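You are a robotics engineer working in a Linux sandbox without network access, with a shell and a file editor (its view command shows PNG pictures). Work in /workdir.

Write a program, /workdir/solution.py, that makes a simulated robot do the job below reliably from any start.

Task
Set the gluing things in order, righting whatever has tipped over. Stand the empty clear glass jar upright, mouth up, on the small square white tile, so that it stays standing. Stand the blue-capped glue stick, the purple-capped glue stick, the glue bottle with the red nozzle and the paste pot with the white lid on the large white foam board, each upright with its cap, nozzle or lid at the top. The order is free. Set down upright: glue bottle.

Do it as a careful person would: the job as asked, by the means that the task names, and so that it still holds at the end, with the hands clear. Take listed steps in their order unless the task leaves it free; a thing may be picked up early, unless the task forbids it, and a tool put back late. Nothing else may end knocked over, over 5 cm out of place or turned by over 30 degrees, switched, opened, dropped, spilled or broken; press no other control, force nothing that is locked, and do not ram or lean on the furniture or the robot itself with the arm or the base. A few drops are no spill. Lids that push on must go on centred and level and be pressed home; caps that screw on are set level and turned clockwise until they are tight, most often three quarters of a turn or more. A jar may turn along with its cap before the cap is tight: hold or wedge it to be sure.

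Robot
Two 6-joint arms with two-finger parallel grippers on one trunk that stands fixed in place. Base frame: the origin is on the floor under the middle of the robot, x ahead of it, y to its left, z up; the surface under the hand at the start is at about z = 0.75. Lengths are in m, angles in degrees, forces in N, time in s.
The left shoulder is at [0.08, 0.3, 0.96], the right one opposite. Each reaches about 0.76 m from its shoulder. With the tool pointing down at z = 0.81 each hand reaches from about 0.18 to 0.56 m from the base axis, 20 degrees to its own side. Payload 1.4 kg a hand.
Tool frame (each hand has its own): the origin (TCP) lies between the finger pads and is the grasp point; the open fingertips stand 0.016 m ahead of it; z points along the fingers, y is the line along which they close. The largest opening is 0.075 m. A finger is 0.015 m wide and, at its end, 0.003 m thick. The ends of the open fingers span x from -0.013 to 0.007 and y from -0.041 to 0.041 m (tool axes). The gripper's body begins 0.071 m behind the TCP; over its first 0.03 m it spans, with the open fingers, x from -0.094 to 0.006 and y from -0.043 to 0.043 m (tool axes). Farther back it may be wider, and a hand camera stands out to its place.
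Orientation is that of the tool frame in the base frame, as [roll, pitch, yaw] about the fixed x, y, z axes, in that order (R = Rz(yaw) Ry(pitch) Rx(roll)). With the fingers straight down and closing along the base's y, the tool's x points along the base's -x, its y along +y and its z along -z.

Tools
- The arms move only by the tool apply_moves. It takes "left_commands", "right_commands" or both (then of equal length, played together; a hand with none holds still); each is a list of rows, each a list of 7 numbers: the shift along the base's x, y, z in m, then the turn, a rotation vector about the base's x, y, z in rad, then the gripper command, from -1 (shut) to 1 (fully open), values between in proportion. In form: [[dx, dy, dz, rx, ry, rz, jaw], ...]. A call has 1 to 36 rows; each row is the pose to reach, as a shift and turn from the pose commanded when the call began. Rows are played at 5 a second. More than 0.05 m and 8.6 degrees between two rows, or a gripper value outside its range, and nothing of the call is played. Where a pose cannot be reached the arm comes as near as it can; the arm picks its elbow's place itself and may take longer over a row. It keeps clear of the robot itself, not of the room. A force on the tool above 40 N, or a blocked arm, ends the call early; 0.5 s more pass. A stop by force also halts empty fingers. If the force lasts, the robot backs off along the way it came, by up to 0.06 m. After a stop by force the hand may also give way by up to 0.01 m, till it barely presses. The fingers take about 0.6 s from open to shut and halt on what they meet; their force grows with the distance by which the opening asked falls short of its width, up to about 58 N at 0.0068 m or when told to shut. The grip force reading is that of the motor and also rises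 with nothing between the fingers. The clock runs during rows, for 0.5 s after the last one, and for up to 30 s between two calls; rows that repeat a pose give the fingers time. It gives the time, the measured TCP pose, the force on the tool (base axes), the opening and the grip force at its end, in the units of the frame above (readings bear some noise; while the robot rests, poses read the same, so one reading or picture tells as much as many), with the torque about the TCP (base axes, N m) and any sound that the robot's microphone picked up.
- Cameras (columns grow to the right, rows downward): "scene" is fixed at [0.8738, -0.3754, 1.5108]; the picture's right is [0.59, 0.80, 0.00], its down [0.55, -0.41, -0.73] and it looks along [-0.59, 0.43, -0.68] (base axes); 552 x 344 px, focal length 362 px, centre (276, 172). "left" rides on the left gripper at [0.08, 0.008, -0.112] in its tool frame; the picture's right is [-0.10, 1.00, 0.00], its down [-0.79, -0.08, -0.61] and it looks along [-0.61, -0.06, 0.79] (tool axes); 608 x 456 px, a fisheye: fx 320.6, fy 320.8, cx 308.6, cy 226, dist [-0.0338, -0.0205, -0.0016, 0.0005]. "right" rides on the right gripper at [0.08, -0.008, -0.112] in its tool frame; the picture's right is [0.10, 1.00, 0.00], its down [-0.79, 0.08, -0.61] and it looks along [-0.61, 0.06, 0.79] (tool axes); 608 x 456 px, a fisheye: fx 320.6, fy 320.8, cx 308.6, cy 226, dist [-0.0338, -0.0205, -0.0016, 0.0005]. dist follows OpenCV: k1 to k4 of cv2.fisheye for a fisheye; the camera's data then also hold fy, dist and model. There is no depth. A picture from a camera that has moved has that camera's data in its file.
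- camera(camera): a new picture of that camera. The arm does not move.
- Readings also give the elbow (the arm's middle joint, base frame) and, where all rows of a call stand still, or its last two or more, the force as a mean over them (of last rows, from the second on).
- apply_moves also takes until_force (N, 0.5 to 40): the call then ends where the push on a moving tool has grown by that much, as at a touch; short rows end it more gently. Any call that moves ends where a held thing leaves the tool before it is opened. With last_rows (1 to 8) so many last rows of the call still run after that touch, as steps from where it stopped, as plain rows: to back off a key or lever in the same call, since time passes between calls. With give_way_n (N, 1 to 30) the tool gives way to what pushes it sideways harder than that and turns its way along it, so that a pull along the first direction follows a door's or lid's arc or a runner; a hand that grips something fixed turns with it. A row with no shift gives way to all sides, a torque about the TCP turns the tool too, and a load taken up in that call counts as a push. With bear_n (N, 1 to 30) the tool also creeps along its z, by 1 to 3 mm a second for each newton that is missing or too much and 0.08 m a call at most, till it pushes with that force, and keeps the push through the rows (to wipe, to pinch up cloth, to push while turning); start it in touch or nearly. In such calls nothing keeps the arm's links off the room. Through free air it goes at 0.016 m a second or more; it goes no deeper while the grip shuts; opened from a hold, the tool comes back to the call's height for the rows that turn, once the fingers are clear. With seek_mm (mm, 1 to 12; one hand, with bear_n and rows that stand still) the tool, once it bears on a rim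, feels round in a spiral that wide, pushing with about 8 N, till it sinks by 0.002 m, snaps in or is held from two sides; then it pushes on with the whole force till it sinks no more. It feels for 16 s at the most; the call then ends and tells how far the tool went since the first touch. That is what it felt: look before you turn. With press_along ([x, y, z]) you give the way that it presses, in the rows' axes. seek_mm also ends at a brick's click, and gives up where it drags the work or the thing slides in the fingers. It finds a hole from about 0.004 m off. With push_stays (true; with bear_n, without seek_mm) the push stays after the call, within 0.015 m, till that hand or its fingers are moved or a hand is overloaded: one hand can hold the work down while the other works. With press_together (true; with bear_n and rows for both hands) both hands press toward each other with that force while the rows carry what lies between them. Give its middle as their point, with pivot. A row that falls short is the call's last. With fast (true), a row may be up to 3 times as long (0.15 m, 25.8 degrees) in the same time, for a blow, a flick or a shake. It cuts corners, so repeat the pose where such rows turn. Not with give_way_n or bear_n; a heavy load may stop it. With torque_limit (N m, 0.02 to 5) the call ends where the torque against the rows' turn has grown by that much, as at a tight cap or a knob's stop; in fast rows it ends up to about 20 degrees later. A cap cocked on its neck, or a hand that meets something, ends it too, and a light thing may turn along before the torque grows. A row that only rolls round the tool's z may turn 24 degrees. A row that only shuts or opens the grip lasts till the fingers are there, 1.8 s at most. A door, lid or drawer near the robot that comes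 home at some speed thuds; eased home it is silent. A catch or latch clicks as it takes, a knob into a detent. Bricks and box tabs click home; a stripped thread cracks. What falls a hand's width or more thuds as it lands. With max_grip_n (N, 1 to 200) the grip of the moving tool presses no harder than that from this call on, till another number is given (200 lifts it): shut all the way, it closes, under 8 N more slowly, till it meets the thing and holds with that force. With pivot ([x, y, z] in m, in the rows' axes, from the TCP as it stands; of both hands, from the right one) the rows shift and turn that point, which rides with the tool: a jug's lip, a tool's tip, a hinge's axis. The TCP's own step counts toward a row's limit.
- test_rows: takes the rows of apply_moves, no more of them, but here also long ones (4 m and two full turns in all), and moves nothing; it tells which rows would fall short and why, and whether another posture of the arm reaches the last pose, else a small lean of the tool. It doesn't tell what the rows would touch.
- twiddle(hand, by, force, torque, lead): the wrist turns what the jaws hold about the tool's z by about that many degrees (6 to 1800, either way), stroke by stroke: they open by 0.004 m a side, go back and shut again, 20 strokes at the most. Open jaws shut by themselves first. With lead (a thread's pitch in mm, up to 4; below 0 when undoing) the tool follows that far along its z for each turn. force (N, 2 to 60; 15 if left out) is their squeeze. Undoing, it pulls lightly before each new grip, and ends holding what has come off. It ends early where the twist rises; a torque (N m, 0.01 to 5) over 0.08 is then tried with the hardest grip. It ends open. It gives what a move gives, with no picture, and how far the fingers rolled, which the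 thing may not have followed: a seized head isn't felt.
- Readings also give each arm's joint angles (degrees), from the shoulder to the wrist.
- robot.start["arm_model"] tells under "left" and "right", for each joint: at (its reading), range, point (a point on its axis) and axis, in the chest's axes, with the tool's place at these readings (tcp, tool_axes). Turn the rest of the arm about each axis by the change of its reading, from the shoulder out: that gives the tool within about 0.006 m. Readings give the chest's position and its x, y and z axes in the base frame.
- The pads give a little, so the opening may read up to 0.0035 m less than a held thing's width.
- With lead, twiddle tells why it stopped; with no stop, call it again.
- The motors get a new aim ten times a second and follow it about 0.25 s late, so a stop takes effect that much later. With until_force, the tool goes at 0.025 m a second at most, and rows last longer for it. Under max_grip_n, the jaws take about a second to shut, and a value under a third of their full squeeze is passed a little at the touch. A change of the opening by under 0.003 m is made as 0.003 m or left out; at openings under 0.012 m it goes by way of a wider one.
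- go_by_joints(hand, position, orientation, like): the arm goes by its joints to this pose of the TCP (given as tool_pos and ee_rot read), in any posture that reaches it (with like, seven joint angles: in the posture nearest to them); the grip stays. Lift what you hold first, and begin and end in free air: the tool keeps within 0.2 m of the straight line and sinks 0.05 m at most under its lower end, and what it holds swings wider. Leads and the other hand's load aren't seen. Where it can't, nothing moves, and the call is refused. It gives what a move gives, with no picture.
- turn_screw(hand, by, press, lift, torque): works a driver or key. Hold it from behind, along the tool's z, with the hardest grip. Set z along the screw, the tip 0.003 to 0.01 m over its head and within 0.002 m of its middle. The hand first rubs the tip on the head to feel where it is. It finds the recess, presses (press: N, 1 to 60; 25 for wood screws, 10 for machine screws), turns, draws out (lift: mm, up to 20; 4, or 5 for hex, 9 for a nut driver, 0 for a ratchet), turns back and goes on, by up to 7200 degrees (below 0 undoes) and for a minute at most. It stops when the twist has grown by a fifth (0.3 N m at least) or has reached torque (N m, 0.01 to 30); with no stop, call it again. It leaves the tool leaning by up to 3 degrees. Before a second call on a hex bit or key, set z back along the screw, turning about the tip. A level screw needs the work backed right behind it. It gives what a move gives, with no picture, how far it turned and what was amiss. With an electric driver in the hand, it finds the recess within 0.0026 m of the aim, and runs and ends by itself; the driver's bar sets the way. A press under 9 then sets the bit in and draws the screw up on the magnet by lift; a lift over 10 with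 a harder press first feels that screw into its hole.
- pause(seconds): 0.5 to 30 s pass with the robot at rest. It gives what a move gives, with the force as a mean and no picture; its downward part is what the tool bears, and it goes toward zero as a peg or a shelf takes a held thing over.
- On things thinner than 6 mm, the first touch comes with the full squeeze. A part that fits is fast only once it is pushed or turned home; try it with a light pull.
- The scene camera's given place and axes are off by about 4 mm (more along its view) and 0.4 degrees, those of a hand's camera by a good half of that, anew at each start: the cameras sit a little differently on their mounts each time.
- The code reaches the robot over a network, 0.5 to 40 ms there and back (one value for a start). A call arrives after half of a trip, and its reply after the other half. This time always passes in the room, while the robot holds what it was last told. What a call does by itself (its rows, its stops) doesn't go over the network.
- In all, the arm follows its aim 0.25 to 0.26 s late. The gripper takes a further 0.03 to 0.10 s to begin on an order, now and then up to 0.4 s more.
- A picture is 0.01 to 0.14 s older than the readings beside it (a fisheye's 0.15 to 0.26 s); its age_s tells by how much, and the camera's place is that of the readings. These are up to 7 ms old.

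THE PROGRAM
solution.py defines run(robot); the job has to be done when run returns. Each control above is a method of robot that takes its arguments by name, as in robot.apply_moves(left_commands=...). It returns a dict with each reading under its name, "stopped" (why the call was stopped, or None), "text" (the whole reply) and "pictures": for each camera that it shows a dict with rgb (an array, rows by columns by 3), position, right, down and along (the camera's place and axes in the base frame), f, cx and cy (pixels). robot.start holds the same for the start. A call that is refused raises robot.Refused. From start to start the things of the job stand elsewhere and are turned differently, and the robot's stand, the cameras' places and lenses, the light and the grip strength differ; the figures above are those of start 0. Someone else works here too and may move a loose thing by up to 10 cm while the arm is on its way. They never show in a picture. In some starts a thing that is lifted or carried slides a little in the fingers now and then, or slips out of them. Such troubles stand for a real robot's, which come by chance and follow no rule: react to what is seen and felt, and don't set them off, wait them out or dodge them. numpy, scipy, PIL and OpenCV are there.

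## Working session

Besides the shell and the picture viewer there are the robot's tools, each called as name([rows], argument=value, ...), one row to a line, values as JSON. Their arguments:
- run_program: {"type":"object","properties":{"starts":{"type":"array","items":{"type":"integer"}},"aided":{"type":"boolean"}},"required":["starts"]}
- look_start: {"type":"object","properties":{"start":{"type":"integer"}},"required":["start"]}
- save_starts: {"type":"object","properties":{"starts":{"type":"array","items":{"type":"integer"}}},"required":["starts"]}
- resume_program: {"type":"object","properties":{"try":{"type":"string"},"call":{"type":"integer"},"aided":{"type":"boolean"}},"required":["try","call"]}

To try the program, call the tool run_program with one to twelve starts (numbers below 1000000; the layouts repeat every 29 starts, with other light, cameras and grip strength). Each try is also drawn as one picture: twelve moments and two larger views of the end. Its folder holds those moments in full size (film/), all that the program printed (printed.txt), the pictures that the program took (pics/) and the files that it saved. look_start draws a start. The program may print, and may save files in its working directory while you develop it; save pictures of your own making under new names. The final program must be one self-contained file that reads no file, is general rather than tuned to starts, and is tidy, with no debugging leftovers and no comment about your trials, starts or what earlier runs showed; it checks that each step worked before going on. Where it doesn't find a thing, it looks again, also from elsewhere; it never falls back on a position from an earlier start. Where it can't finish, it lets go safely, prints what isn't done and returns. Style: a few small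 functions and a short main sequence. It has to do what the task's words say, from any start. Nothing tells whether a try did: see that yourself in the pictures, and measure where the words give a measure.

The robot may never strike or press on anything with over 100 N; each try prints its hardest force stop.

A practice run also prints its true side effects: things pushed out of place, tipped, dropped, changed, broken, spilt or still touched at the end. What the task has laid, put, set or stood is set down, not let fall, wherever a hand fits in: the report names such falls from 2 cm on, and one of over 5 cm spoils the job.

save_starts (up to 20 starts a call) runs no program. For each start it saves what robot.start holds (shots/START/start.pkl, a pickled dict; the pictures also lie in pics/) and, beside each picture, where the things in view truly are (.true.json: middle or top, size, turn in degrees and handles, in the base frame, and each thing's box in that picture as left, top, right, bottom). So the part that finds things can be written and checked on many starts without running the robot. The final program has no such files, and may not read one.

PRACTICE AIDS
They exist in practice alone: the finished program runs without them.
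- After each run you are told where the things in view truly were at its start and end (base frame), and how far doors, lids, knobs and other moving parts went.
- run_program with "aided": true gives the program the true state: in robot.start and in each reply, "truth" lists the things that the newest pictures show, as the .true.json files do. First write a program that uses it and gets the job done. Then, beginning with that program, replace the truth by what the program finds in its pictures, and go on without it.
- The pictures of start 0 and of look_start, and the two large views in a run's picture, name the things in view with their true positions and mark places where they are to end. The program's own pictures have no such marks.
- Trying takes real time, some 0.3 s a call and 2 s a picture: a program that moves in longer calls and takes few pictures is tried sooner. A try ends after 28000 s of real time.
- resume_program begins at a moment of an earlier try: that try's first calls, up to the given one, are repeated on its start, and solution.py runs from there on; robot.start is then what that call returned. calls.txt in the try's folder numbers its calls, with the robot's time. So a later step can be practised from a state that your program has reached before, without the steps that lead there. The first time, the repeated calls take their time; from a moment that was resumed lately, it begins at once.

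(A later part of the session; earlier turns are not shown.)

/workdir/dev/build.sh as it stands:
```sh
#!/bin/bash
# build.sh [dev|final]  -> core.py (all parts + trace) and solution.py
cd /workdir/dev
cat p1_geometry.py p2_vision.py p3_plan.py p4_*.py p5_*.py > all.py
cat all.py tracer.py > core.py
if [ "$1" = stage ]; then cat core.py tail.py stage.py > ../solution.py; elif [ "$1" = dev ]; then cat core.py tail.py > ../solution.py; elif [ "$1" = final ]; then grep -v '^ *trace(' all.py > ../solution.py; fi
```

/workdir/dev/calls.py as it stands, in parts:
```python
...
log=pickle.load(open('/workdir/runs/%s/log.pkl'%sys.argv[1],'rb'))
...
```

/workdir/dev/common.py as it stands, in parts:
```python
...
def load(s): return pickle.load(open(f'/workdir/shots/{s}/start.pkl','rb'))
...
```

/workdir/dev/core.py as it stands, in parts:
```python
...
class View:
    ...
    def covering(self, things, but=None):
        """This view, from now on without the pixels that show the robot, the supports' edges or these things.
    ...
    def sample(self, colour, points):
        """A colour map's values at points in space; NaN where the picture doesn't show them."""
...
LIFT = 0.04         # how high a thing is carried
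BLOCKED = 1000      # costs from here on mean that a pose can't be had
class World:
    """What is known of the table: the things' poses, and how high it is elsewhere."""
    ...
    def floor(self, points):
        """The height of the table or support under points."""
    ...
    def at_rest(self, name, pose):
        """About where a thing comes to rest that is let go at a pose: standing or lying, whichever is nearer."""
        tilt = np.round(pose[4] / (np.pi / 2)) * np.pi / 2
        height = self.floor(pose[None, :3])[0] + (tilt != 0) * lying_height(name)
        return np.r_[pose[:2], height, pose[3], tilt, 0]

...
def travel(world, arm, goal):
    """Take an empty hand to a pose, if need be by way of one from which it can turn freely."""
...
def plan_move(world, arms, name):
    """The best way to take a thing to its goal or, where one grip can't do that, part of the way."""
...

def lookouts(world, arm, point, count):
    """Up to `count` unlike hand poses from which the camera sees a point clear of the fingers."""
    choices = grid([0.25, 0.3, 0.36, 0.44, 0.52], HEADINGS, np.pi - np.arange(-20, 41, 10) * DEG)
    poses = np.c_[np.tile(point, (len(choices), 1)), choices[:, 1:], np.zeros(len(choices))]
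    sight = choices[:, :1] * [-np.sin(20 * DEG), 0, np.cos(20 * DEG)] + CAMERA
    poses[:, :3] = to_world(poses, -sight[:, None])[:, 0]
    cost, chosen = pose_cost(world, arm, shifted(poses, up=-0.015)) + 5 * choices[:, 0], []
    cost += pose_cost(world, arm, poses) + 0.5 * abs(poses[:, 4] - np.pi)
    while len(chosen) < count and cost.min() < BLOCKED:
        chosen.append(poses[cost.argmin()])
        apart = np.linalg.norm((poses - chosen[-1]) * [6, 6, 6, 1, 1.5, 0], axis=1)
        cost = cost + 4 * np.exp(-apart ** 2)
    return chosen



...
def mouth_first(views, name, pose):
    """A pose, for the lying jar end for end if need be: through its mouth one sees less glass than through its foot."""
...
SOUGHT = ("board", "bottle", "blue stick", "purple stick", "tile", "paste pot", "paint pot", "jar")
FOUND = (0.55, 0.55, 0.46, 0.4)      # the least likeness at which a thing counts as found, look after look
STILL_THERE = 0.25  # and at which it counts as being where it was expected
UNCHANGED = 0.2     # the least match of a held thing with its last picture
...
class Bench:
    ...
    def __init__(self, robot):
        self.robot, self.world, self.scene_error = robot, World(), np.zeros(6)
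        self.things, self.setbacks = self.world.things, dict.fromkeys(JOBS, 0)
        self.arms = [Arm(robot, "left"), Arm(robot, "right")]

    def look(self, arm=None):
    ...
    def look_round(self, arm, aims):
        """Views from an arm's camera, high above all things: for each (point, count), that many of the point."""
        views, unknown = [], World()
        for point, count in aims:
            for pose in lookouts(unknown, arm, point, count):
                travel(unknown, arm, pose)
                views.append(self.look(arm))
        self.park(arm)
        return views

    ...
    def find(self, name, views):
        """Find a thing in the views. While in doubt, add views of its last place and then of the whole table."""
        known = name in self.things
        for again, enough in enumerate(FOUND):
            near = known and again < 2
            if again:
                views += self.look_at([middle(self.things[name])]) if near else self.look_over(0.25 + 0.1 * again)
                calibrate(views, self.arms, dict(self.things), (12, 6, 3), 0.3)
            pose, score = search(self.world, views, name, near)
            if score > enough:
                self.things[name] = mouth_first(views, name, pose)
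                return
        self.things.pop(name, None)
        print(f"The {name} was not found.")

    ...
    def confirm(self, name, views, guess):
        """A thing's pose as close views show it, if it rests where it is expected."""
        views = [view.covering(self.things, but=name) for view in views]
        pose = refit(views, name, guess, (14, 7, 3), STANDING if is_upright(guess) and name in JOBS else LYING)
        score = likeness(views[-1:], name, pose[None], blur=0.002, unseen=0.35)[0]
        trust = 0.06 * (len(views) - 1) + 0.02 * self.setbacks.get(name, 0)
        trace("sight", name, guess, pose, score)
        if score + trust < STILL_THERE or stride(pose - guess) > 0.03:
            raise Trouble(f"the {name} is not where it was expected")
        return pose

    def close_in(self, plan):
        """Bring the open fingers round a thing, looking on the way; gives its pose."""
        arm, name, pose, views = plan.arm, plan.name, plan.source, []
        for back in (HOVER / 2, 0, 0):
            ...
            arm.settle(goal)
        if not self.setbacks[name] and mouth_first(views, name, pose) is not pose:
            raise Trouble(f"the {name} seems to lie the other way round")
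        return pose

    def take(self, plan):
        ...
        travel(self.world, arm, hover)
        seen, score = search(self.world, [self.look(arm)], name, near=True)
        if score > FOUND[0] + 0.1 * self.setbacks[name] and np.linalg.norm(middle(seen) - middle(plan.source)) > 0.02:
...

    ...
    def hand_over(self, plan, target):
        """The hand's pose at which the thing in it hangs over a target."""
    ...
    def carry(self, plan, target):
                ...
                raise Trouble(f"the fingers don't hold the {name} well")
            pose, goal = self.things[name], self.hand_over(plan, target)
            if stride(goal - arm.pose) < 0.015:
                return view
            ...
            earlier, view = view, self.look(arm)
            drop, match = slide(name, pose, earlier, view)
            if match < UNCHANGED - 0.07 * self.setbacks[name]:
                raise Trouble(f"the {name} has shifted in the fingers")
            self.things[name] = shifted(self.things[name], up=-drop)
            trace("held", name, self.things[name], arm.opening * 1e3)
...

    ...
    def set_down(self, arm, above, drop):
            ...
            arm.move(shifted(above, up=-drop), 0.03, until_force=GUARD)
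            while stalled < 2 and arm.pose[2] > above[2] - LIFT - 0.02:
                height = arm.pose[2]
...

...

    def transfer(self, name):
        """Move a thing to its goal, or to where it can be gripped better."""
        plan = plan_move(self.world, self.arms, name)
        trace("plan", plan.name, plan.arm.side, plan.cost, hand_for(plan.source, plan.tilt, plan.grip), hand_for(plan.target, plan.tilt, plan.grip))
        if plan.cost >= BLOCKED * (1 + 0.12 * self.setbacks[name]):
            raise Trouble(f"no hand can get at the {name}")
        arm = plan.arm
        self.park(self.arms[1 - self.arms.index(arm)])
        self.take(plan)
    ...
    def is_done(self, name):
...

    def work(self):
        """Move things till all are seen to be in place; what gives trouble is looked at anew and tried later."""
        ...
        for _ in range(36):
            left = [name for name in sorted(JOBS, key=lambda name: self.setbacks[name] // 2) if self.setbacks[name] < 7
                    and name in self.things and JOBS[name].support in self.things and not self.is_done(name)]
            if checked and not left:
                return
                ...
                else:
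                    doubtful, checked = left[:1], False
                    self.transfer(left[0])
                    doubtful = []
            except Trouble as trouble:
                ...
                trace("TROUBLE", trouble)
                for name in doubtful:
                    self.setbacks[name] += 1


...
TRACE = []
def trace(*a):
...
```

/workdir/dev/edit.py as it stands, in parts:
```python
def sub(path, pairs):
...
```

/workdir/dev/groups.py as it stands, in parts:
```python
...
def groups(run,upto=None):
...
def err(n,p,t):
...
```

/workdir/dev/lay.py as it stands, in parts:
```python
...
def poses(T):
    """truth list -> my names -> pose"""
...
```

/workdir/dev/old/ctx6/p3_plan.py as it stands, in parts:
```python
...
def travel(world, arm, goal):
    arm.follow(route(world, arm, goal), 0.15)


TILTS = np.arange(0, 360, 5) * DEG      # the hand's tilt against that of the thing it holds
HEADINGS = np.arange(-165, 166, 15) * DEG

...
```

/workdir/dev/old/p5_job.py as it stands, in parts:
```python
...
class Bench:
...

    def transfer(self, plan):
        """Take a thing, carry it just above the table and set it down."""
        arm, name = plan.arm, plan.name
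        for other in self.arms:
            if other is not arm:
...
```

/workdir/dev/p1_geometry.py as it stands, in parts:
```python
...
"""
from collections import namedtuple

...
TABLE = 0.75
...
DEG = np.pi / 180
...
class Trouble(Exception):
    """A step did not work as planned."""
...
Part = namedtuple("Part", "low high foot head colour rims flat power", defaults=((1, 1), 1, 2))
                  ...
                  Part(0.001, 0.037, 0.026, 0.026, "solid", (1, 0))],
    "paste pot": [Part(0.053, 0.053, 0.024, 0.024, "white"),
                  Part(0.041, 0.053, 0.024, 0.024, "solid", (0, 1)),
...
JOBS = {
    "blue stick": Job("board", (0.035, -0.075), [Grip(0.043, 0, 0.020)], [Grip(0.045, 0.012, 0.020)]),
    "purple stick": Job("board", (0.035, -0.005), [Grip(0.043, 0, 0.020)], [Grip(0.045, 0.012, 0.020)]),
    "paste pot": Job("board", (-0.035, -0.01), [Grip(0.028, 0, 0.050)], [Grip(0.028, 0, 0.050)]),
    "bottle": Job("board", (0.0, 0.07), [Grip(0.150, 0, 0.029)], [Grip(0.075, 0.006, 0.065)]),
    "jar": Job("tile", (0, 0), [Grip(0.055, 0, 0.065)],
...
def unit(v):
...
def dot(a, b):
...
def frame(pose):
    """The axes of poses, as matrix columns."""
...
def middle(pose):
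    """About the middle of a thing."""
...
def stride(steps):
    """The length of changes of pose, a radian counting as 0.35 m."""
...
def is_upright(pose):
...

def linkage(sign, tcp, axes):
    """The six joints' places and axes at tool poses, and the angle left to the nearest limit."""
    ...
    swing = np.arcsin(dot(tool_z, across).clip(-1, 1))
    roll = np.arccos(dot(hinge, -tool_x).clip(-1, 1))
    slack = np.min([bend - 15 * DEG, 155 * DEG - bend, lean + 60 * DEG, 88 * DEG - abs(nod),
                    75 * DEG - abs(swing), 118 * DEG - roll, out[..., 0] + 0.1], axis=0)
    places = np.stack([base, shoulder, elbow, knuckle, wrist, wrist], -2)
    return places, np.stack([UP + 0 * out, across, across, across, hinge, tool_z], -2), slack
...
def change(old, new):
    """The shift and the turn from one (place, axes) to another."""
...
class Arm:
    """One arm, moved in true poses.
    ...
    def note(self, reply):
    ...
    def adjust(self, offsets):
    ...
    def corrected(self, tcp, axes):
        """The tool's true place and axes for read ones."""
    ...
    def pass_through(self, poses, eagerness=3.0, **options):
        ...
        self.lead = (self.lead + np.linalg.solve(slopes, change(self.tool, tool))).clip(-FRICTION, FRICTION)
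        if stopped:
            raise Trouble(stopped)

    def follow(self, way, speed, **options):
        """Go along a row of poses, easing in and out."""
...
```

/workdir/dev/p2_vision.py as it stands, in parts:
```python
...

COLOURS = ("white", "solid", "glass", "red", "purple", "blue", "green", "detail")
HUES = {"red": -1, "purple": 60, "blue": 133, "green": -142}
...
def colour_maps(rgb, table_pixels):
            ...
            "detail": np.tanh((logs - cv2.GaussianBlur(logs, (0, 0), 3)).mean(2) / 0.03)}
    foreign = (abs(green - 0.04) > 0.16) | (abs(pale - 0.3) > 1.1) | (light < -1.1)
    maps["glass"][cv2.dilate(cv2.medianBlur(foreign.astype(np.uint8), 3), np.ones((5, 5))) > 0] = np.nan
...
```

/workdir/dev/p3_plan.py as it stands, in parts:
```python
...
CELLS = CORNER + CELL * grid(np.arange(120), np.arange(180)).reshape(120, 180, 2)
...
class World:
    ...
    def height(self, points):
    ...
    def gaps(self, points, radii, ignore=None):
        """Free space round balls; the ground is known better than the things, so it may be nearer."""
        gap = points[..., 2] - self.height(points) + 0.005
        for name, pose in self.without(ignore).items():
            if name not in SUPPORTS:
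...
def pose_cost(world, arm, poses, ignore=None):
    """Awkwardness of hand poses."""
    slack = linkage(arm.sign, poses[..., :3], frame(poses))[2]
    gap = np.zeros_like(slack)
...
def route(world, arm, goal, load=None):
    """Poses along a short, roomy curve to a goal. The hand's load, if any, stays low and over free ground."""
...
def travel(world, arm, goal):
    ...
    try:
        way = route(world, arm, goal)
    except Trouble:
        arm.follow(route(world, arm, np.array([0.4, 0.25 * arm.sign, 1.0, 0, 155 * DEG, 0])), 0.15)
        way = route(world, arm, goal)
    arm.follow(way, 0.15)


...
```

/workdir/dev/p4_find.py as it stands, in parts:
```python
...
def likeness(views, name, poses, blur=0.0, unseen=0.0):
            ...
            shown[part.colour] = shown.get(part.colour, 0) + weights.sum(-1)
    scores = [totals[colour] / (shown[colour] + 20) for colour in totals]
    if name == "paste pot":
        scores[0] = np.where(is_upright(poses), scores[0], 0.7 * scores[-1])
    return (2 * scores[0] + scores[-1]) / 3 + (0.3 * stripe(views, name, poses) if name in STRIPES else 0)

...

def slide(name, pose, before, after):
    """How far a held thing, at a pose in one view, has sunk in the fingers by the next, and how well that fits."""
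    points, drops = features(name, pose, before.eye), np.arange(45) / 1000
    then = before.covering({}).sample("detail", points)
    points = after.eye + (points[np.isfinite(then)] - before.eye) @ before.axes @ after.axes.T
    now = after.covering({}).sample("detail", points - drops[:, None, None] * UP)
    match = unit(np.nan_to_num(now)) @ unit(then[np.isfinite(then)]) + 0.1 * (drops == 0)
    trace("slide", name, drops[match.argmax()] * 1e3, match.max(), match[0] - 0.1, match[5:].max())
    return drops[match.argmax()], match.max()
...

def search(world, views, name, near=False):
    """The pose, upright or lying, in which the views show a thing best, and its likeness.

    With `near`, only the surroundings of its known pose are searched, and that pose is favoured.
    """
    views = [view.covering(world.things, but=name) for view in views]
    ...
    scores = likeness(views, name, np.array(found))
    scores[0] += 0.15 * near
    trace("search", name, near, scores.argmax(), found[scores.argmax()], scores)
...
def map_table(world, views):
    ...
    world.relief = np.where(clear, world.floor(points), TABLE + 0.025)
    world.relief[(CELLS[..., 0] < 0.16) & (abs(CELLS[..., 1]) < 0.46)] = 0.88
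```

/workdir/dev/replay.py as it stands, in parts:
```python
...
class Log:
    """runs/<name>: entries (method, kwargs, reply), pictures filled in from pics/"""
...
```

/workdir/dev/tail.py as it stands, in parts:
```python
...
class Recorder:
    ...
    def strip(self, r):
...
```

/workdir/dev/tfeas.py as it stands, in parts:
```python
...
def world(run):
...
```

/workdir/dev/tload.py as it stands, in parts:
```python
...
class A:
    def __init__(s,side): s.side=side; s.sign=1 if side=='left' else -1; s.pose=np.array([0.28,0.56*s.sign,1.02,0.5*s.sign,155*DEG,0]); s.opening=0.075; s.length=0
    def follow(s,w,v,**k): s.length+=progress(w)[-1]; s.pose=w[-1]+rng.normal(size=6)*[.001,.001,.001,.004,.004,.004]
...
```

```bash
cd /workdir/dev && cat > /tmp/e1.py <<'EOF'
from edit import sub
sub('p1_geometry.py',[
('from collections import namedtuple','from collections import Counter, namedtuple'),
('Part(0.053, 0.053, 0.024, 0.024, "white"),','Part(0.053, 0.053, 0.024, 0.024, "lid"),'),
('def linkage(sign, tcp, axes):','def linkage(sign, tcp, axes, offsets=np.zeros(8)):'),
('''    roll = np.arccos(dot(hinge, -tool_x).clip(-1, 1))
    slack = np.min([bend - 15 * DEG, 155 * DEG - bend, lean + 60 * DEG, 88 * DEG - abs(nod),
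                    75 * DEG - abs(swing), 118 * DEG - roll, out[..., 0] + 0.1], axis=0)
''','''    roll = np.arctan2(dot(hinge, axes[..., 1]), dot(hinge, -tool_x))
    slack = np.min([bend - 15 * DEG, 155 * DEG - bend, lean + 60 * DEG, 88 * DEG - abs(nod - offsets[5]),
                    75 * DEG - abs(swing - offsets[6]), 118 * DEG - abs(roll - offsets[7]), out[..., 0] + 0.1], axis=0)
'''),
('''        if stopped:
            raise Trouble(stopped)
''','''        if stopped or stride(change(self.tool, tool)) > 0.04:
            raise Trouble(stopped or "the arm did not follow")
'''),
])
sub('p2_vision.py',[
('COLOURS = ("white", "solid",','COLOURS = ("white", "lid", "solid",'),
('''    foreign = (abs''','''    maps["lid"] = maps["white"] * (1 + 0.25 * maps["detail"])
    foreign = (abs'''),
])
sub('p3_plan.py',[
('''        gap = points[..., 2] - self.height(points) + 0.005
''','''        x, y, z = np.moveaxis(points, -1, 0)
        beam, pole = np.hypot((x - 0.16).clip(0), (z - 0.865).clip(0)), np.hypot(x + 0.065, y) - 0.05
        gap = np.min([z - self.height(points) + 0.005, beam, pole], axis=0)
'''),
('''"""Free space round balls; the ground is known better than the things, so it may be nearer."""''','''"""Free space from balls to the ground, the robot's trunk and the things."""'''),
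('slack = linkage(arm.sign, poses[..., :3], frame(poses))[2]','slack = linkage(arm.sign, poses[..., :3], frame(poses), arm.offsets)[2]'),
('''        way = route(world, arm, goal)
    except Trouble:
        arm.follow(route(world, arm, np.array([0.4, 0.25 * arm.sign, 1.0, 0, 155 * DEG, 0])), 0.15)
        way = route(world, arm, goal)
    arm.follow(way, 0.15)
''','''        arm.follow(route(world, arm, goal), 0.15)
    except Trouble:
        for pose in np.array([0.4, 0.25 * arm.sign, 1.0, 0, 155 * DEG, 0]), goal:
            arm.follow(route(world, arm, pose), 0.15)
'''),
])
sub('p4_find.py',[
('''    world.relief[(CELLS[..., 0] < 0.16) & (abs(CELLS[..., 1]) < 0.46)] = 0.88
''',''),
('< 0.74)','< 0.71)'),
('''    scores = [totals[colour] / (shown[colour] + 20) for colour in totals]
    if name == "paste pot":
        scores[0] = np.where(is_upright(poses), scores[0], 0.7 * scores[-1])
''','''    if "lid" in totals:     # where its top doesn't show, the pot's sides have to tell
        totals["lid"] += 14 * totals["solid"] / (shown["solid"] + 20)
    scores = [totals[colour] / (shown[colour] + 20) for colour in totals]
'''),
('def search(world, views, name, near=False):','def search(world, views, name, near, favour):'),
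('''    With `near`, only the surroundings of its known pose are searched, and that pose is favoured.
''','''    A known pose counts more by `favour`. With `near`, only its surroundings are searched.
'''),
('scores[0] += 0.15 * near','scores[0] += favour * (name in world.things)'),
('def slide(name, pose, before, after):','def slide(name, pose, before, after, favour):'),
('''    """How far a held thing, at a pose in one view, has sunk in the fingers by the next, and how well that fits."""
''','''    """How far a held thing, at a pose in one view, has sunk in the fingers by the next, and how well that fits.

    That it has stayed in place counts more by `favour`.
    """
'''),
('+ 0.1 * (drops == 0)','+ favour * (drops == 0)'),
('match[0] - 0.1,','match[0] - favour,'),
])
EOF
python /tmp/e1.py && ./build.sh && cat > /tmp/t1.py <<'EOF'
import sys; sys.path.insert(0,'/workdir/dev')
from replay import *
L=Log('015_start21'); a=Arm(L,'left'); b=Arm(L,'right')
def angles(sign,tcp,axes):
    places,ax,_=linkage(sign,tcp,axes); across=ax[1]; hinge=ax[4]; tool_z=axes[:,2]
    fore=unit(places[3]-places[2]); link=unit(places[4]-places[3])
    nod=np.arctan2(np.cross(fore,link)@across,fore@link)-13.8*DEG
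    return np.degrees([nod,np.arcsin(tool_z@across),np.arctan2(hinge@axes[:,1],-hinge@axes[:,0])])
for arm in a,b:
    arm.adjust(np.array([0,0,0,0,0,3,2,4])*DEG)
    for i in (30,140,280,351):
        r=L.log[i][2]
        if 'left_tool_pos' not in r: continue
        arm.note(r); print(arm.side,angles(arm.sign,*arm.tool).round(1),(angles(arm.sign,*arm.corrected(*arm.tool))-angles(arm.sign,*arm.tool)).round(1),r[arm.side+'_joint angles'])
EOF
python /tmp/t1.py; python calls.py 015_start21 348 354 | cut -c1-400
```

```text
348 25 cmd [118.2  52.4   2.6] at [309.1 368.5 993.2] q [-21.8  -3.2 104.1  73.7  92.9  57.7] F [-5.7 -2.5 -3.1] 0.0750 
349 25 cmd [-18.1 -28.3  28. ] at [ 295.5  343.1 1021.5] q [-33.6 -12.4 111.3  82.9  70.9 106.3] F [3.5 0.7 1.8] 0.0750 
352 31 cmd [77.2 37.8 -4.2] at [ 331.4  360.6 1018.4] q [-24.8   4.6  92.4  87.8  84.8  89.9] F [-4.2 -0.1 -1.7] 0.0750 
353 33 cmd [-45.8 202.5  -6.7] at [ 287.3  561.9 1011.7] q [-51.   10.2  85.8  67.   81.5 -16.9] F [-2.1 -2.3 -2.7] 0.0750 Traceback (most recent call last):
  File "/tmp/e1.py", line 1, in <module>
    from edit import sub
ModuleNotFoundError: No module named 'edit'
python3.13: can't open file '/tmp/t1.py': [Errno 2] No such file or directory
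```

```bash
cd /workdir/dev && PYTHONPATH=. python /tmp/e1.py && ./build.sh && cat > /tmp/t1.py <<'EOF'
import sys; sys.path.insert(0,'/workdir/dev')
from replay import *
L=Log('015_start21'); a=Arm(L,'left'); b=Arm(L,'right')
def angles(sign,tcp,axes):
    places,ax,_=linkage(sign,tcp,axes); across=ax[1]; hinge=ax[4]; tool_z=axes[:,2]
    fore=unit(places[3]-places[2]); link=unit(places[4]-places[3])
    nod=np.arctan2(np.cross(fore,link)@across,fore@link)-13.8*DEG
    return np.degrees([nod,np.arcsin(tool_z@across),np.arctan2(hinge@axes[:,1],-hinge@axes[:,0])])
for arm in a,b:
    arm.adjust(np.array([0,0,0,0,0,3,2,4])*DEG)
    for i in (30,141,280,349,352):
        r=L.log[i][2]
        if 'left_tool_pos' not in r: continue
        arm.note(r); print(arm.side,angles(arm.sign,*arm.tool).round(1),(angles(arm.sign,*arm.corrected(*arm.tool))-angles(arm.sign,*arm.tool)).round(1),r[arm.side+'_joint angles'])
EOF
python /tmp/t1.py; python - <<'EOF'
import pickle,glob,numpy as np
from scipy.spatial.transform import Rotation as R
out=[]
for d in sorted(glob.glob('/workdir/runs/01[345]_*')):
    log=pickle.load(open(d+'/log.pkl','rb')); last=log[0][2]
    for i,(m,kw,r) in enumerate(log[1:],1):
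        if 'left_tool_pos' not in r: continue
        if m=='apply_moves' and not r['stopped']:
            s='left' if 'left_commands' in kw else 'right'; row=np.array(kw[s+'_commands'][-1])
            dp=np.array(r[s+'_tool_pos'])-last[s+'_tool_pos']-row[:3]
            dr=(R.from_euler('xyz',r[s+'_ee_rot'],degrees=True)*R.from_euler('xyz',last[s+'_ee_rot'],degrees=True).inv()*R.from_rotvec(row[3:6]).inv()).as_rotvec()
            out.append((np.linalg.norm(np.r_[dp,.35*dr]),d[14:],i,'out of reach' in r['text'] or 'short' in r['text']))
        last=r
v=np.array([o[0] for o in out]); f=np.array([o[3] for o in out]); print(np.percentile(v[~f],[50,90,99,100]).round(4),np.sort(v[f]).round(3))
print(sorted([o for o in out if not o[3]])[-5:])
EOF
```

```text
left [60.2 -9.8 21. ] [2.3 2.5 2.7] [-51.8, 3.0, 0.0, 93.5, 60.2, 80.2, -20.9]
left [66.3 -8.7 18. ] [2.5 2.4 2.7] [-51.5, 8.5, 0.0, 86.6, 66.4, 81.3, -18.0]
left [ 55.7   1.6 -45.4] [3.1 2.1 2.8] [-49.4, 15.5, 0.0, 102.5, 55.8, 91.6, 45.3]
left [  83.   -19.1 -106.4] [1.5 1.9 2.8] [-33.6, -12.4, 0.0, 111.3, 82.9, 70.9, 106.3]
left [ 87.9  -5.2 -89.9] [2.6 1.9 3.5] [-24.8, 4.6, 0.0, 92.4, 87.8, 84.8, 89.9]
right [63.4  2.8 -8.6] [2.5 3.  0.7] [36.0, -11.5, 0.0, 108.3, 63.4, 87.2, -8.6]
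right [ 23.2 -28.2  42.8] [1.3 2.8 2.4] [61.1, 60.2, 0.0, 63.9, 23.5, 118.2, 42.8]
right [ 59.4   9.8 -19. ] [2.4 1.7 4.8] [-53.6, 1.9, 0.0, 93.0, 59.5, 80.2, -18.9]
right [ 59.4   9.9 -19. ] [2.4 1.7 4.8] [-53.6, 2.0, 0.0, 93.0, 59.6, 80.1, -19.0]
right [ 59.4   9.9 -19. ] [2.4 1.7 4.8] [-53.6, 2.0, 0.0, 93.0, 59.6, 80.1, -19.0]
[0.0053 0.0108 0.0241 0.048 ] [0.008 0.012 0.013 0.029 0.029 0.031 0.033 0.033 0.033 0.034 0.034 0.034
 0.034 0.034 0.034 0.035 0.038 0.038 0.042 0.042 0.043 0.045 0.052 0.07
 0.261 0.275 0.365 0.399]
[(np.float64(0.038903465875279895), '014_start18', 311, False), (np.float64(0.0405736580144631), '013_start10', 180, False), (np.float64(0.045440520845237455), '014_start16', 335, False), (np.float64(0.04737814877632655), '013_start1', 182, False), (np.float64(0.04795127219976374), '014_start18', 273, False)]
```

```bash
cd /workdir/dev && cat > /tmp/e2.py <<'EOF'
from edit import sub
sub('p1_geometry.py',[
('stride(change(self.tool, tool)) > 0.04','stride(change(self.tool, tool)) > 0.06'),
('from collections import Counter, namedtuple\n','from collections import Counter, namedtuple\nfrom contextlib import suppress\n'),
])
sub('p3_plan.py',[
('''def lookouts(''','''def next_move(world, arms, names):
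    """The plan for the first of these things that a hand can get at, or else the least cramped plan."""
    plans = []
    for name in names:
        plans.append(plan_move(world, arms, name))
        if plans[-1].cost < BLOCKED:
            break
    return min(plans, key=lambda plan: plan.cost)


def lookouts('''),
])
sub('p5_job.py',[
('FOUND = (0.55, 0.55, 0.46, 0.4)','FOUND = (0.55, 0.52, 0.48, 0.44)'),
('''        self.things, self.setbacks = self.world.things, dict.fromkeys(JOBS, 0)
        self.arms = [Arm(robot, "left"), Arm(robot, "right")]
''','''        self.things, self.setbacks, self.doubts = self.world.things, Counter(), Counter()
        self.arms = [Arm(robot, "left"), Arm(robot, "right")]

    def check(self, margin, patience, doubt):
        """Raise a doubt if a test's margin is below zero. For each earlier time, `patience` more is let pass."""
        if margin + patience * self.doubts[doubt] < 0:
            self.doubts[doubt] += 1
            raise Trouble(doubt)
'''),
('''                travel(unknown, arm, pose)
''','''                with suppress(Trouble):
                    travel(unknown, arm, pose)
'''),
('search(self.world, views, name, near)','search(self.world, views, name, near, favour=0.15)'),
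('''        trust = 0.06 * (len(views) - 1) + 0.02 * self.setbacks.get(name, 0)
        trace("sight", name, guess, pose, score)
        if score + trust < STILL_THERE or stride(pose - guess) > 0.03:
            raise Trouble(f"the {name} is not where it was expected")
''','''        trace("sight", name, guess, pose, score)
        self.check(score + 0.06 * (len(views) - 1) - STILL_THERE, 0.04, f"the {name} is not seen in its place")
        self.check(0.03 - stride(pose - guess), 0, f"the {name} is off its place")
'''),
('''        if not self.setbacks[name] and mouth_first(views, name, pose) is not pose:
            raise Trouble(f"the {name} seems to lie the other way round")
''','''        if not plan.final and mouth_first(views, name, pose) is not pose:
            self.check(-1, 1, f"the {name} seems to lie the other way round")
'''),
('name, near=True)','name, near=True, favour=0.4)'),
('''            pose, goal = self.things[name], self.hand_over(plan, target)
''','''            pose, goal, opening = self.things[name], self.hand_over(plan, target), arm.opening
'''),
('''            drop, match = slide(name, pose, earlier, view)
            if match < UNCHANGED - 0.07 * self.setbacks[name]:
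                raise Trouble(f"the {name} has shifted in the fingers")
''','''            drop, match = slide(name, pose, earlier, view, 0.2 if abs(arm.opening - opening) < 0.0005 else 0.1)
            self.check(match - UNCHANGED, 0.04, f"the {name} has shifted in the fingers")
'''),
('above[2] - LIFT - 0.02','above[2] - 2 * LIFT'),
('''    def transfer(self, name):
        """Move a thing to its goal, or to where it can be gripped better."""
        plan = plan_move(self.world, self.arms, name)
''','''    def transfer(self, plan):
        """Move a thing to its goal, or to where it can be gripped better."""
        arm, name = plan.arm, plan.name
'''),
('''        if plan.cost >= BLOCKED * (1 + 0.12 * self.setbacks[name]):
            raise Trouble(f"no hand can get at the {name}")
        arm = plan.arm
''','''        self.check(1 - plan.cost / BLOCKED, 0.15, f"no hand can get at the {name}")
'''),
('''    def work(self):''','''    def pending(self):
        """The things still to move: first those that lie in the way on a support, last those that gave trouble."""
        names = [name for name, job in JOBS.items() if name in self.things and job.support in self.things
                 and self.setbacks[name] < 7 and not self.is_done(name)]
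        return sorted(names, key=lambda name: (self.setbacks[name] // 2, -self.world.floor(middle(self.things[name]))))

    def work(self):'''),
('''            left = [name for name in sorted(JOBS, key=lambda name: self.setbacks[name] // 2) if self.setbacks[name] < 7
                    and name in self.things and JOBS[name].support in self.things and not self.is_done(name)]
''','''            left = self.pending()
'''),
('''                    doubtful, checked = left[:1], False
                    self.transfer(left[0])
''','''                    plan = next_move(self.world, self.arms, left)
                    doubtful, checked = [plan.name], False
                    self.transfer(plan)
'''),
('''                for name in doubtful:
                    self.setbacks[name] += 1
''','''                self.setbacks.update(doubtful)
'''),
])
sub('p3_plan.py',[('self.floor(pose[None, :3])[0]','self.floor(pose[:3])')])
EOF
PYTHONPATH=. python /tmp/e2.py && ./build.sh && python - <<'EOF'
import sys; sys.path.insert(0,'/workdir/dev')
from core import *
w=World(); w.things['board']=np.array([.4,0,.75,0,0,0]); print(w.floor(np.array([.4,0,.8])), w.floor(np.array([.1,0,.8])), w.at_rest('jar',np.array([.4,0,.8,0,1.5,0])))
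print(sorted('ab',key=lambda n:(0,-w.floor(np.array([.4 if n=='b' else 0,0,.8])))))
EOF
cat close.py | head -40; grep -n "search(\|slide(\|setbacks\|transfer(" *.py | grep -v "^p[1-5]\|^all\|^core" | cut -c1-140
```

```text
0.755 0.75 [0.4        0.         0.788      0.         1.57079633 0.        ]
['b', 'a']
from replay import *
core.TRACE_TO=lambda s:None
def surveyed(name):
    L=Log(name);b=Bench(L);views=L.views(b);w=b.world;V=views[:11];f='/tmp/surv_%s.pkl'%name
    if not os.path.exists(f):
        for a in b.arms: a.camera+=camera_shift([v for v in V if v.arm is a])
        w.things['board']=search(w,V[:1],'board')[0]
        calibrate(V,b.arms,w.things,(40,25,12,6,3))
        for names in SOUGHT[1:5],SOUGHT[5:]:
            for n in names: w.things[n]=search(w,V,n)[0]
            calibrate(V,b.arms,w.things,(6,3,2))
        w.things['jar']=mouth_first(V,'jar',w.things['jar'])
        pickle.dump(([(a.offsets,a.camera) for a in b.arms],[v.error for v in V],w.things),open(f,'wb'))
    A,E,th=pickle.load(open(f,'rb')); w.things.update(th); b.scene_error=E[0]
    for a,(o,c) in zip(b.arms,A): a.adjust(o); a.camera=c
    for k,v in enumerate(views): v.place(E[k] if k<11 else np.zeros(6) if v.arm else E[0])
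    map_table(w,V)
    return L,b,views
def traced(L,kind='sight'):
    import re
    out=[]
    for l in open(L.dir+'/trace.txt'):
        m=re.match(r'(\d+) %s ([a-z ]+) (.*)'%kind,l)
        if m:
            P=[np.array([float(x.lstrip('htl')) for x in g.split()]+[0])[:6]*[1,1,1,DEG,DEG,DEG] for g in re.findall(r'\((.*?)\)',m[3])]
            out.append((int(m[1]),m[2],P))
    return out
if __name__=='__main__':
    L,b,views=surveyed(sys.argv[1]); want=list(map(int,sys.argv[2:])); im=[]
    for i,n,P in traced(L):
        if i in want:
            v=[v for v in views if v.i<=i and v.arm][-1]; img=draw(v,{n:P[-1]}); cv2.putText(img,str(i),(60,30),0,1,(0,255,255),2); im.append(img)
    sheet(im,'c.png',3,1)
close.py:7:        w.things['board']=search(w,V[:1],'board')[0]
close.py:10:            for n in names: w.things[n]=search(w,V,n)[0]
rep.py:9:        if w[0]=='plan': p=P(s); out.append('%d:%s/%s%.0f'%(i,nm,'L' if ' left ' in s else 'R',float(re.search(r'(left|right) (\S+)
rep.py:13:            sc=np.array(re.search(r'\[(.*?)(\]|$)',s)[1].split(),float); near='True' in s; k=int(re.search(r'(True|False) (\d+)',s
tbody.py:11:        t=r['text']; mm=re.search(r'hand out of reach.*',t)
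tcal.py:15:    b.world.things['board'],sc=search(b.world,views[:1],'board')
tcal.py:25:        t=time.time();w.things[n],sc=search(w,views,n)
tfind.py:7:        t=time.time();w.things[n],sc=search(w,views,n);e=(w.things[n]-P[n]-off)
tgroups.py:13:            TRACE.clear(); p,s=search(b.world,g,n,g[0].i>10); sc=np.array(TRACE[-1].split('[')[1].strip(']').split(),float)
theld.py:12:            n=re.match(r'\d+ held ([a-z ]+) \(',l)[1]; p=np.array([float(x.lstrip('htl')) for x in re.search(r'\((.*?)\)',l)[1].
tjar.py:20:        q,f=search(w,V,n); core.within_reach=keep
tlens.py:18:    w.things['board'],sc=search(w,views[:1],'board')
tload.py:10:    def __init__(s,w): s.world=w; s.things=w.things; s.arms=[A('left'),A('right')]; s.setbacks=dict.fromkeys(JOBS,0); s.top=0
tload.py:35:            try: bb.transfer(n)
tper.py:17:    w.things['board'],sc=search(w,views[:1],'board')
tsearch.py:8:    p,sc=search(b.world,[v],'board');print(s,d(p),d(P['board']),'%.2f %.1fs'%(sc,time.time()-t))
tzoom.py:3:w.things['board'],sc=search(w,views[:1],'board')
vgroup.py:6:    P=middle(b.things[n]); b.things[n]=np.r_[P[:2]+[.05,.03],TABLE,0,0,0]; p,s=search(b.world,g,n,True); print(d(p),s,d(T[n])); 
```

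```bash
cd /workdir/dev && sed -i "s/search(w,V\[:1\],'board')/search(w,V[:1],'board',False,0)/; s/search(w,V,n)\[0\]/search(w,V,n,False,0)[0]/" close.py && cat > tgroups.py <<'EOF'
"""search in logged view sets: score, error (mm, deg) and the next best scores"""
from groups import *
seen=set(); names=sys.argv[3].split(',') if len(sys.argv)>3 else JOBS
for L,b,g,T in groups(sys.argv[1],int(sys.argv[2])):
    for n in names:
        key=(n,tuple(np.round(T[n][:2],2)))
        if key in seen or not any(np.isfinite(v.covering({}).sample('solid',middle(T[n])[None])).all() for v in g if v.arm): continue
        seen.add(key); keep=b.things[n]
        if g[0].i<10: b.things.pop(n,None)
        else: b.things[n]=np.r_[middle(keep)[:2]+[.05,.03],TABLE,0,0,0]
        TRACE.clear(); p,s=search(b.world,g,n,g[0].i>10,0); sc=np.array(TRACE[-1].split('[')[1].strip(']').split(),float)
        b.things[n]=keep
        print(sys.argv[1][4:],g[0].i,len(g),n.ljust(13),'up ' if is_upright(T[n]) else 'LIE','on' if b.world.floor(middle(T[n]))>TABLE else '  ','|','%s %.2f err %3.0f %3.0f'%('up ' if is_upright(p) else 'LIE',s,*err(n,p,T[n])),np.sort(sc)[::-1][1:4],flush=True)
EOF
sed -i 's/s.setbacks=dict.fromkeys(JOBS,0)/s.setbacks=Counter(); s.doubts=Counter()/; s/try: bb.transfer(n)/try: bb.transfer(plan_move(w,bb.arms,n))/; s/s.length=0/s.length=0; s.offsets=np.zeros(8)/' tload.py
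(for r in 015_start25 015_start26 015_start20 014_start16; do python tgroups.py $r 520 "paste pot"; done > /tmp/a.txt 2>&1 &
for r in 015_start28 015_start21 015_start22 014_start19; do python tgroups.py $r 520 "paste pot"; done > /tmp/b.txt 2>&1; wait); cat /tmp/a.txt /tmp/b.txt
```

```text
start25 6 11 paste pot     up     | up  1.02 err   1   0 [0.34 0.31 0.22]
start25 366 7 paste pot     up  on | up  0.57 err   1   0 [0.1  0.1  0.09]
start26 6 11 paste pot     up     | up  0.97 err   1   0 [0.39 0.39 0.37]
start26 167 6 paste pot     LIE    | LIE 0.67 err   8 176 [0.64 0.6  0.45]
start26 219 4 paste pot     up     | up  1.06 err   1   0 [0.5  0.45 0.45]
start26 435 9 paste pot     up  on | up  0.70 err   1   0 [0.15 0.13 0.12]
start20 6 11 paste pot     up     | up  0.87 err   0   0 [0.29 0.27 0.25]
start20 441 9 paste pot     up  on | up  0.62 err   2   0 [0.15 0.15 0.14]
start16 6 11 paste pot     up     | up  1.03 err   1   0 [0.36 0.3  0.24]
start16 198 6 paste pot     LIE    | LIE 0.69 err   3   6 [0.61 0.47 0.4 ]
start16 425 6 paste pot     LIE on | up  0.38 err  37  94 [0.35 0.31 0.24]
start28 6 11 paste pot     up     | up  0.96 err   0   0 [0.48 0.37 0.34]
start28 303 4 paste pot     up  on | up  0.64 err   2   0 [0.32 0.27 0.22]
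start21 6 11 paste pot     up     | up  0.72 err   6   0 [0.38 0.34 0.3 ]
start21 337 19 paste pot     up  on | up  0.66 err   8   0 [0.27 0.22 0.18]
start22 6 11 paste pot     up     | up  0.97 err   2   0 [0.24 0.21 0.2 ]
start22 307 9 paste pot     up  on | up  0.51 err   3   0 [0.2  0.19 0.17]
start19 6 11 paste pot     up     | up  1.11 err   1   0 [0.32 0.3  0.26]
start19 240 6 paste pot     LIE    | LIE 0.64 err   0 176 [0.63 0.56 0.46]
start19 488 4 paste pot     LIE    | LIE 0.54 err   6   6 [0.51 0.44 0.41]
```

```bash
cd /workdir/dev && cat vgroup.py vzoom.py; python story.py 015_start26 150 240 | grep -v "settle\|lower" | cut -c1-190
```

```text
"""vgroup.py RUN upto first name : crops with the pose found"""
from groups import *
n=sys.argv[4]
for L,b,g,T in groups(sys.argv[1],int(sys.argv[2])):
    if g[0].i!=int(sys.argv[3]): continue
    P=middle(b.things[n]); b.things[n]=np.r_[P[:2]+[.05,.03],TABLE,0,0,0]; p,s=search(b.world,g,n,True); print(d(p),s,d(T[n])); rows=[]
    for v in g:
        u=v.project(P); r=0.07*v.focal[0]/np.linalg.norm(P-v.eye); M=np.array([[130/r,0,130-130/r*u[0]],[0,130/r,130-130/r*u[1]]])
        im=cv2.warpAffine(v.rgb[:,:,::-1].copy(),M,(260,260),flags=cv2.INTER_CUBIC)
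        for part in SHAPES[n]:
            pts,_,Ls=outline(part,p[None],v.eye)
            for q in v.project(pts[0][Ls[0]!=0])@M[:,:2].T+M[:,2]: cv2.circle(im,(int(q[0]),int(q[1])),1,(0,255,0),-1)
        rows.append(im)
    cv2.imwrite(sys.argv[5],np.hstack(rows)); break
"""vzoom.py RUN a b x y z [colours]: crops round a point in all views between calls a and b, with colour maps"""
from close import *
run=sys.argv[1]; a,bb=map(int,sys.argv[2:4]); P=np.array(list(map(float,sys.argv[4:7]))); cols=sys.argv[7].split(',') if len(sys.argv)>7 else []
L,b,views=surveyed(run); rows=[]
for v in views:
    if a<=v.i<=bb:
        u=v.project(P); r=0.06*v.focal[0]/np.linalg.norm(P-v.eye); M=np.array([[110/r,0,110-110/r*u[0]],[0,110/r,110-110/r*u[1]]])
        if not(0<u[0]<v.rgb.shape[1] and 0<u[1]<v.rgb.shape[0]): continue
        ims=[v.rgb[:,:,::-1].copy()]+[np.dstack([(np.nan_to_num(v.maps[COLOURS.index(c)])*(200 if c!='detail' else 120)+(120 if c=='detail' else 0)).clip(0,255).astype(np.uint8)]*3) for c in cols]
        ims=[cv2.warpAffine(i,M,(220,220),flags=cv2.INTER_CUBIC) for i in ims]; cv2.putText(ims[0],str(v.i),(3,18),0,0.6,(0,255,255),1); rows.append(np.vstack(ims))
n=8
while len(rows)>n and len(rows)%n: rows.append(0*rows[0])
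cv2.imwrite('/workdir/view/c.png',np.vstack([np.hstack(rows[i:i+n]) for i in range(0,len(rows),n)]))
153 sight paste pot (0.4407 0.0737 0.7500 h-15.0 t-0.0 l-0) (0.4411 0.0737 0.7488 h-15.0 t0.0 l-0) 0.4417
154       TRUE paste pot [0.44, 0.073, 0.775] yaw -90.0 tilt 0 foot 0.75
154 grip paste pot 0.0496
157       TRUE paste pot [0.433, 0.078, 0.778] yaw -92.0 tilt 2 foot 0.752
158       TRUE paste pot [0.437, 0.076, 0.787] yaw -92.0 tilt 1 foot 0.762
160 slide paste pot 29 0.2682 0.05681 0.2682
160 held paste pot (0.4409 0.0740 0.7614 h-15.2 t0.2 l-0) 46.2
161       TRUE paste pot [0.504, 0.104, 0.776] yaw -58.0 tilt 94 foot 0.742
161 STOP stopped in row 4 (left hand): the held thing left the tool; the commanded pose is now the measured one
164 TROUBLE stopped in row 4 (left hand): the held thing left the tool; the commanded pose is now the measured one
190 search bottle True 0 (0.5623 0.0395 0.7500 h10.3 t-0.0 l0) [0.79 0.63 0.64 0.64 0.18 0.33 0.24 0.28 0.29]
190 search tile True 0 (0.3712 0.2007 0.7500 h16.0 t0.0 l0) [1.13 0.98 0.98 0.98 0.71]
190 search paste pot True 5 (0.4864 0.0925 0.7760 h31.6 t90.0 l-0) [0.19 0.56 0.24 0.26 0.08 0.64 0.45 0.41 0.38]
190 plan paste pot right 18.77 (0.5102 0.1071 0.7760 h31.6 t135.0 l-15) (0.4569 0.1084 0.7760 h75.0 t135.0 l0)
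194 search paste pot True 0 (0.4904 0.0959 0.7760 h31.2 t90.0 l-0) [ 0.7   0.    0.04  0.14  0.27  0.21 -0.02  0.26  0.18]
196 sight paste pot (0.4864 0.0925 0.7760 h31.6 t90.0 l-15) (0.4914 0.0962 0.7755 h31.4 t90.0 l-15) 0.3797
199 sight paste pot (0.4914 0.0962 0.7760 h31.4 t90.0 l-15) (0.4923 0.0952 0.7758 h32.8 t90.0 l-15) 0.4016
202 sight paste pot (0.4923 0.0952 0.7760 h32.8 t90.0 l-15) (0.4926 0.0948 0.7765 h33.2 t90.0 l-15) 0.2782
203       TRUE paste pot [0.504, 0.104, 0.775] yaw -57.0 tilt 92 foot 0.742
203 grip paste pot 0.047
206       TRUE paste pot [0.5, 0.1, 0.798] yaw -56.0 tilt 94 foot 0.764
207       TRUE paste pot [0.503, 0.103, 0.811] yaw -56.0 tilt 93 foot 0.778
208       TRUE paste pot [0.505, 0.105, 0.815] yaw -57.0 tilt 92 foot 0.782
209       TRUE paste pot [0.505, 0.103, 0.814] yaw -57.0 tilt 92 foot 0.782
211 slide paste pot 0 1.1 0.9997 0.3645
211 held paste pot (0.4922 0.0956 0.8173 h32.9 t89.8 l-15) 47
212       TRUE paste pot [0.467, 0.12, 0.775] yaw -159.0 tilt 0 foot 0.75
212 STOP stopped in row 12 (right hand): the held thing left the tool; the commanded pose is now the measured one
215 TROUBLE stopped in row 12 (right hand): the held thing left the tool; the commanded pose is now the measured one
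233 search bottle True 0 (0.5619 0.0392 0.7500 h10.1 t-0.0 l0) [0.85 0.71 0.71 0.64 0.36 0.23 0.2  0.27 0.2 ]
233 search tile True 0 (0.3710 0.2008 0.7500 h16.0 t0.0 l0) [1.12 0.97 0.33 0.93 0.97]
233 search paste pot True 1 (0.4682 0.1204 0.7500 h-2.9 t-0.0 l0) [0.47 1.03 0.22 0.16 0.11 0.46 0.44 0.44 0.44]
233 search paint pot True 0 (0.4804 0.2924 0.7500 h1.2 t0.0 l0) [0.94 0.8  0.81 0.73 0.81 0.48 0.41 0.43 0.38]
233 plan bottle left 1.781 (0.5619 0.0392 0.9000 h10.1 t135.0 l0) (0.4298 -0.0546 0.9050 h-60.0 t135.0 l0)
236 search bottle True 0 (0.5626 0.0370 0.7500 h24.6 t-0.0 l0) [0.75 0.65 0.59 0.58 0.31 0.37 0.22 0.23 0.21]
238 sight bottle (0.5619 0.0392 0.7500 h10.1 t-0.0 l0) (0.5643 0.0371 0.7491 h10.1 t-0.0 l-0) 0.685
```

```bash
cd /workdir/dev && python vzoom.py 015_start26 165 204 0.504 0.104 0.776 solid,lid,detail
```

```text
(no output)
```

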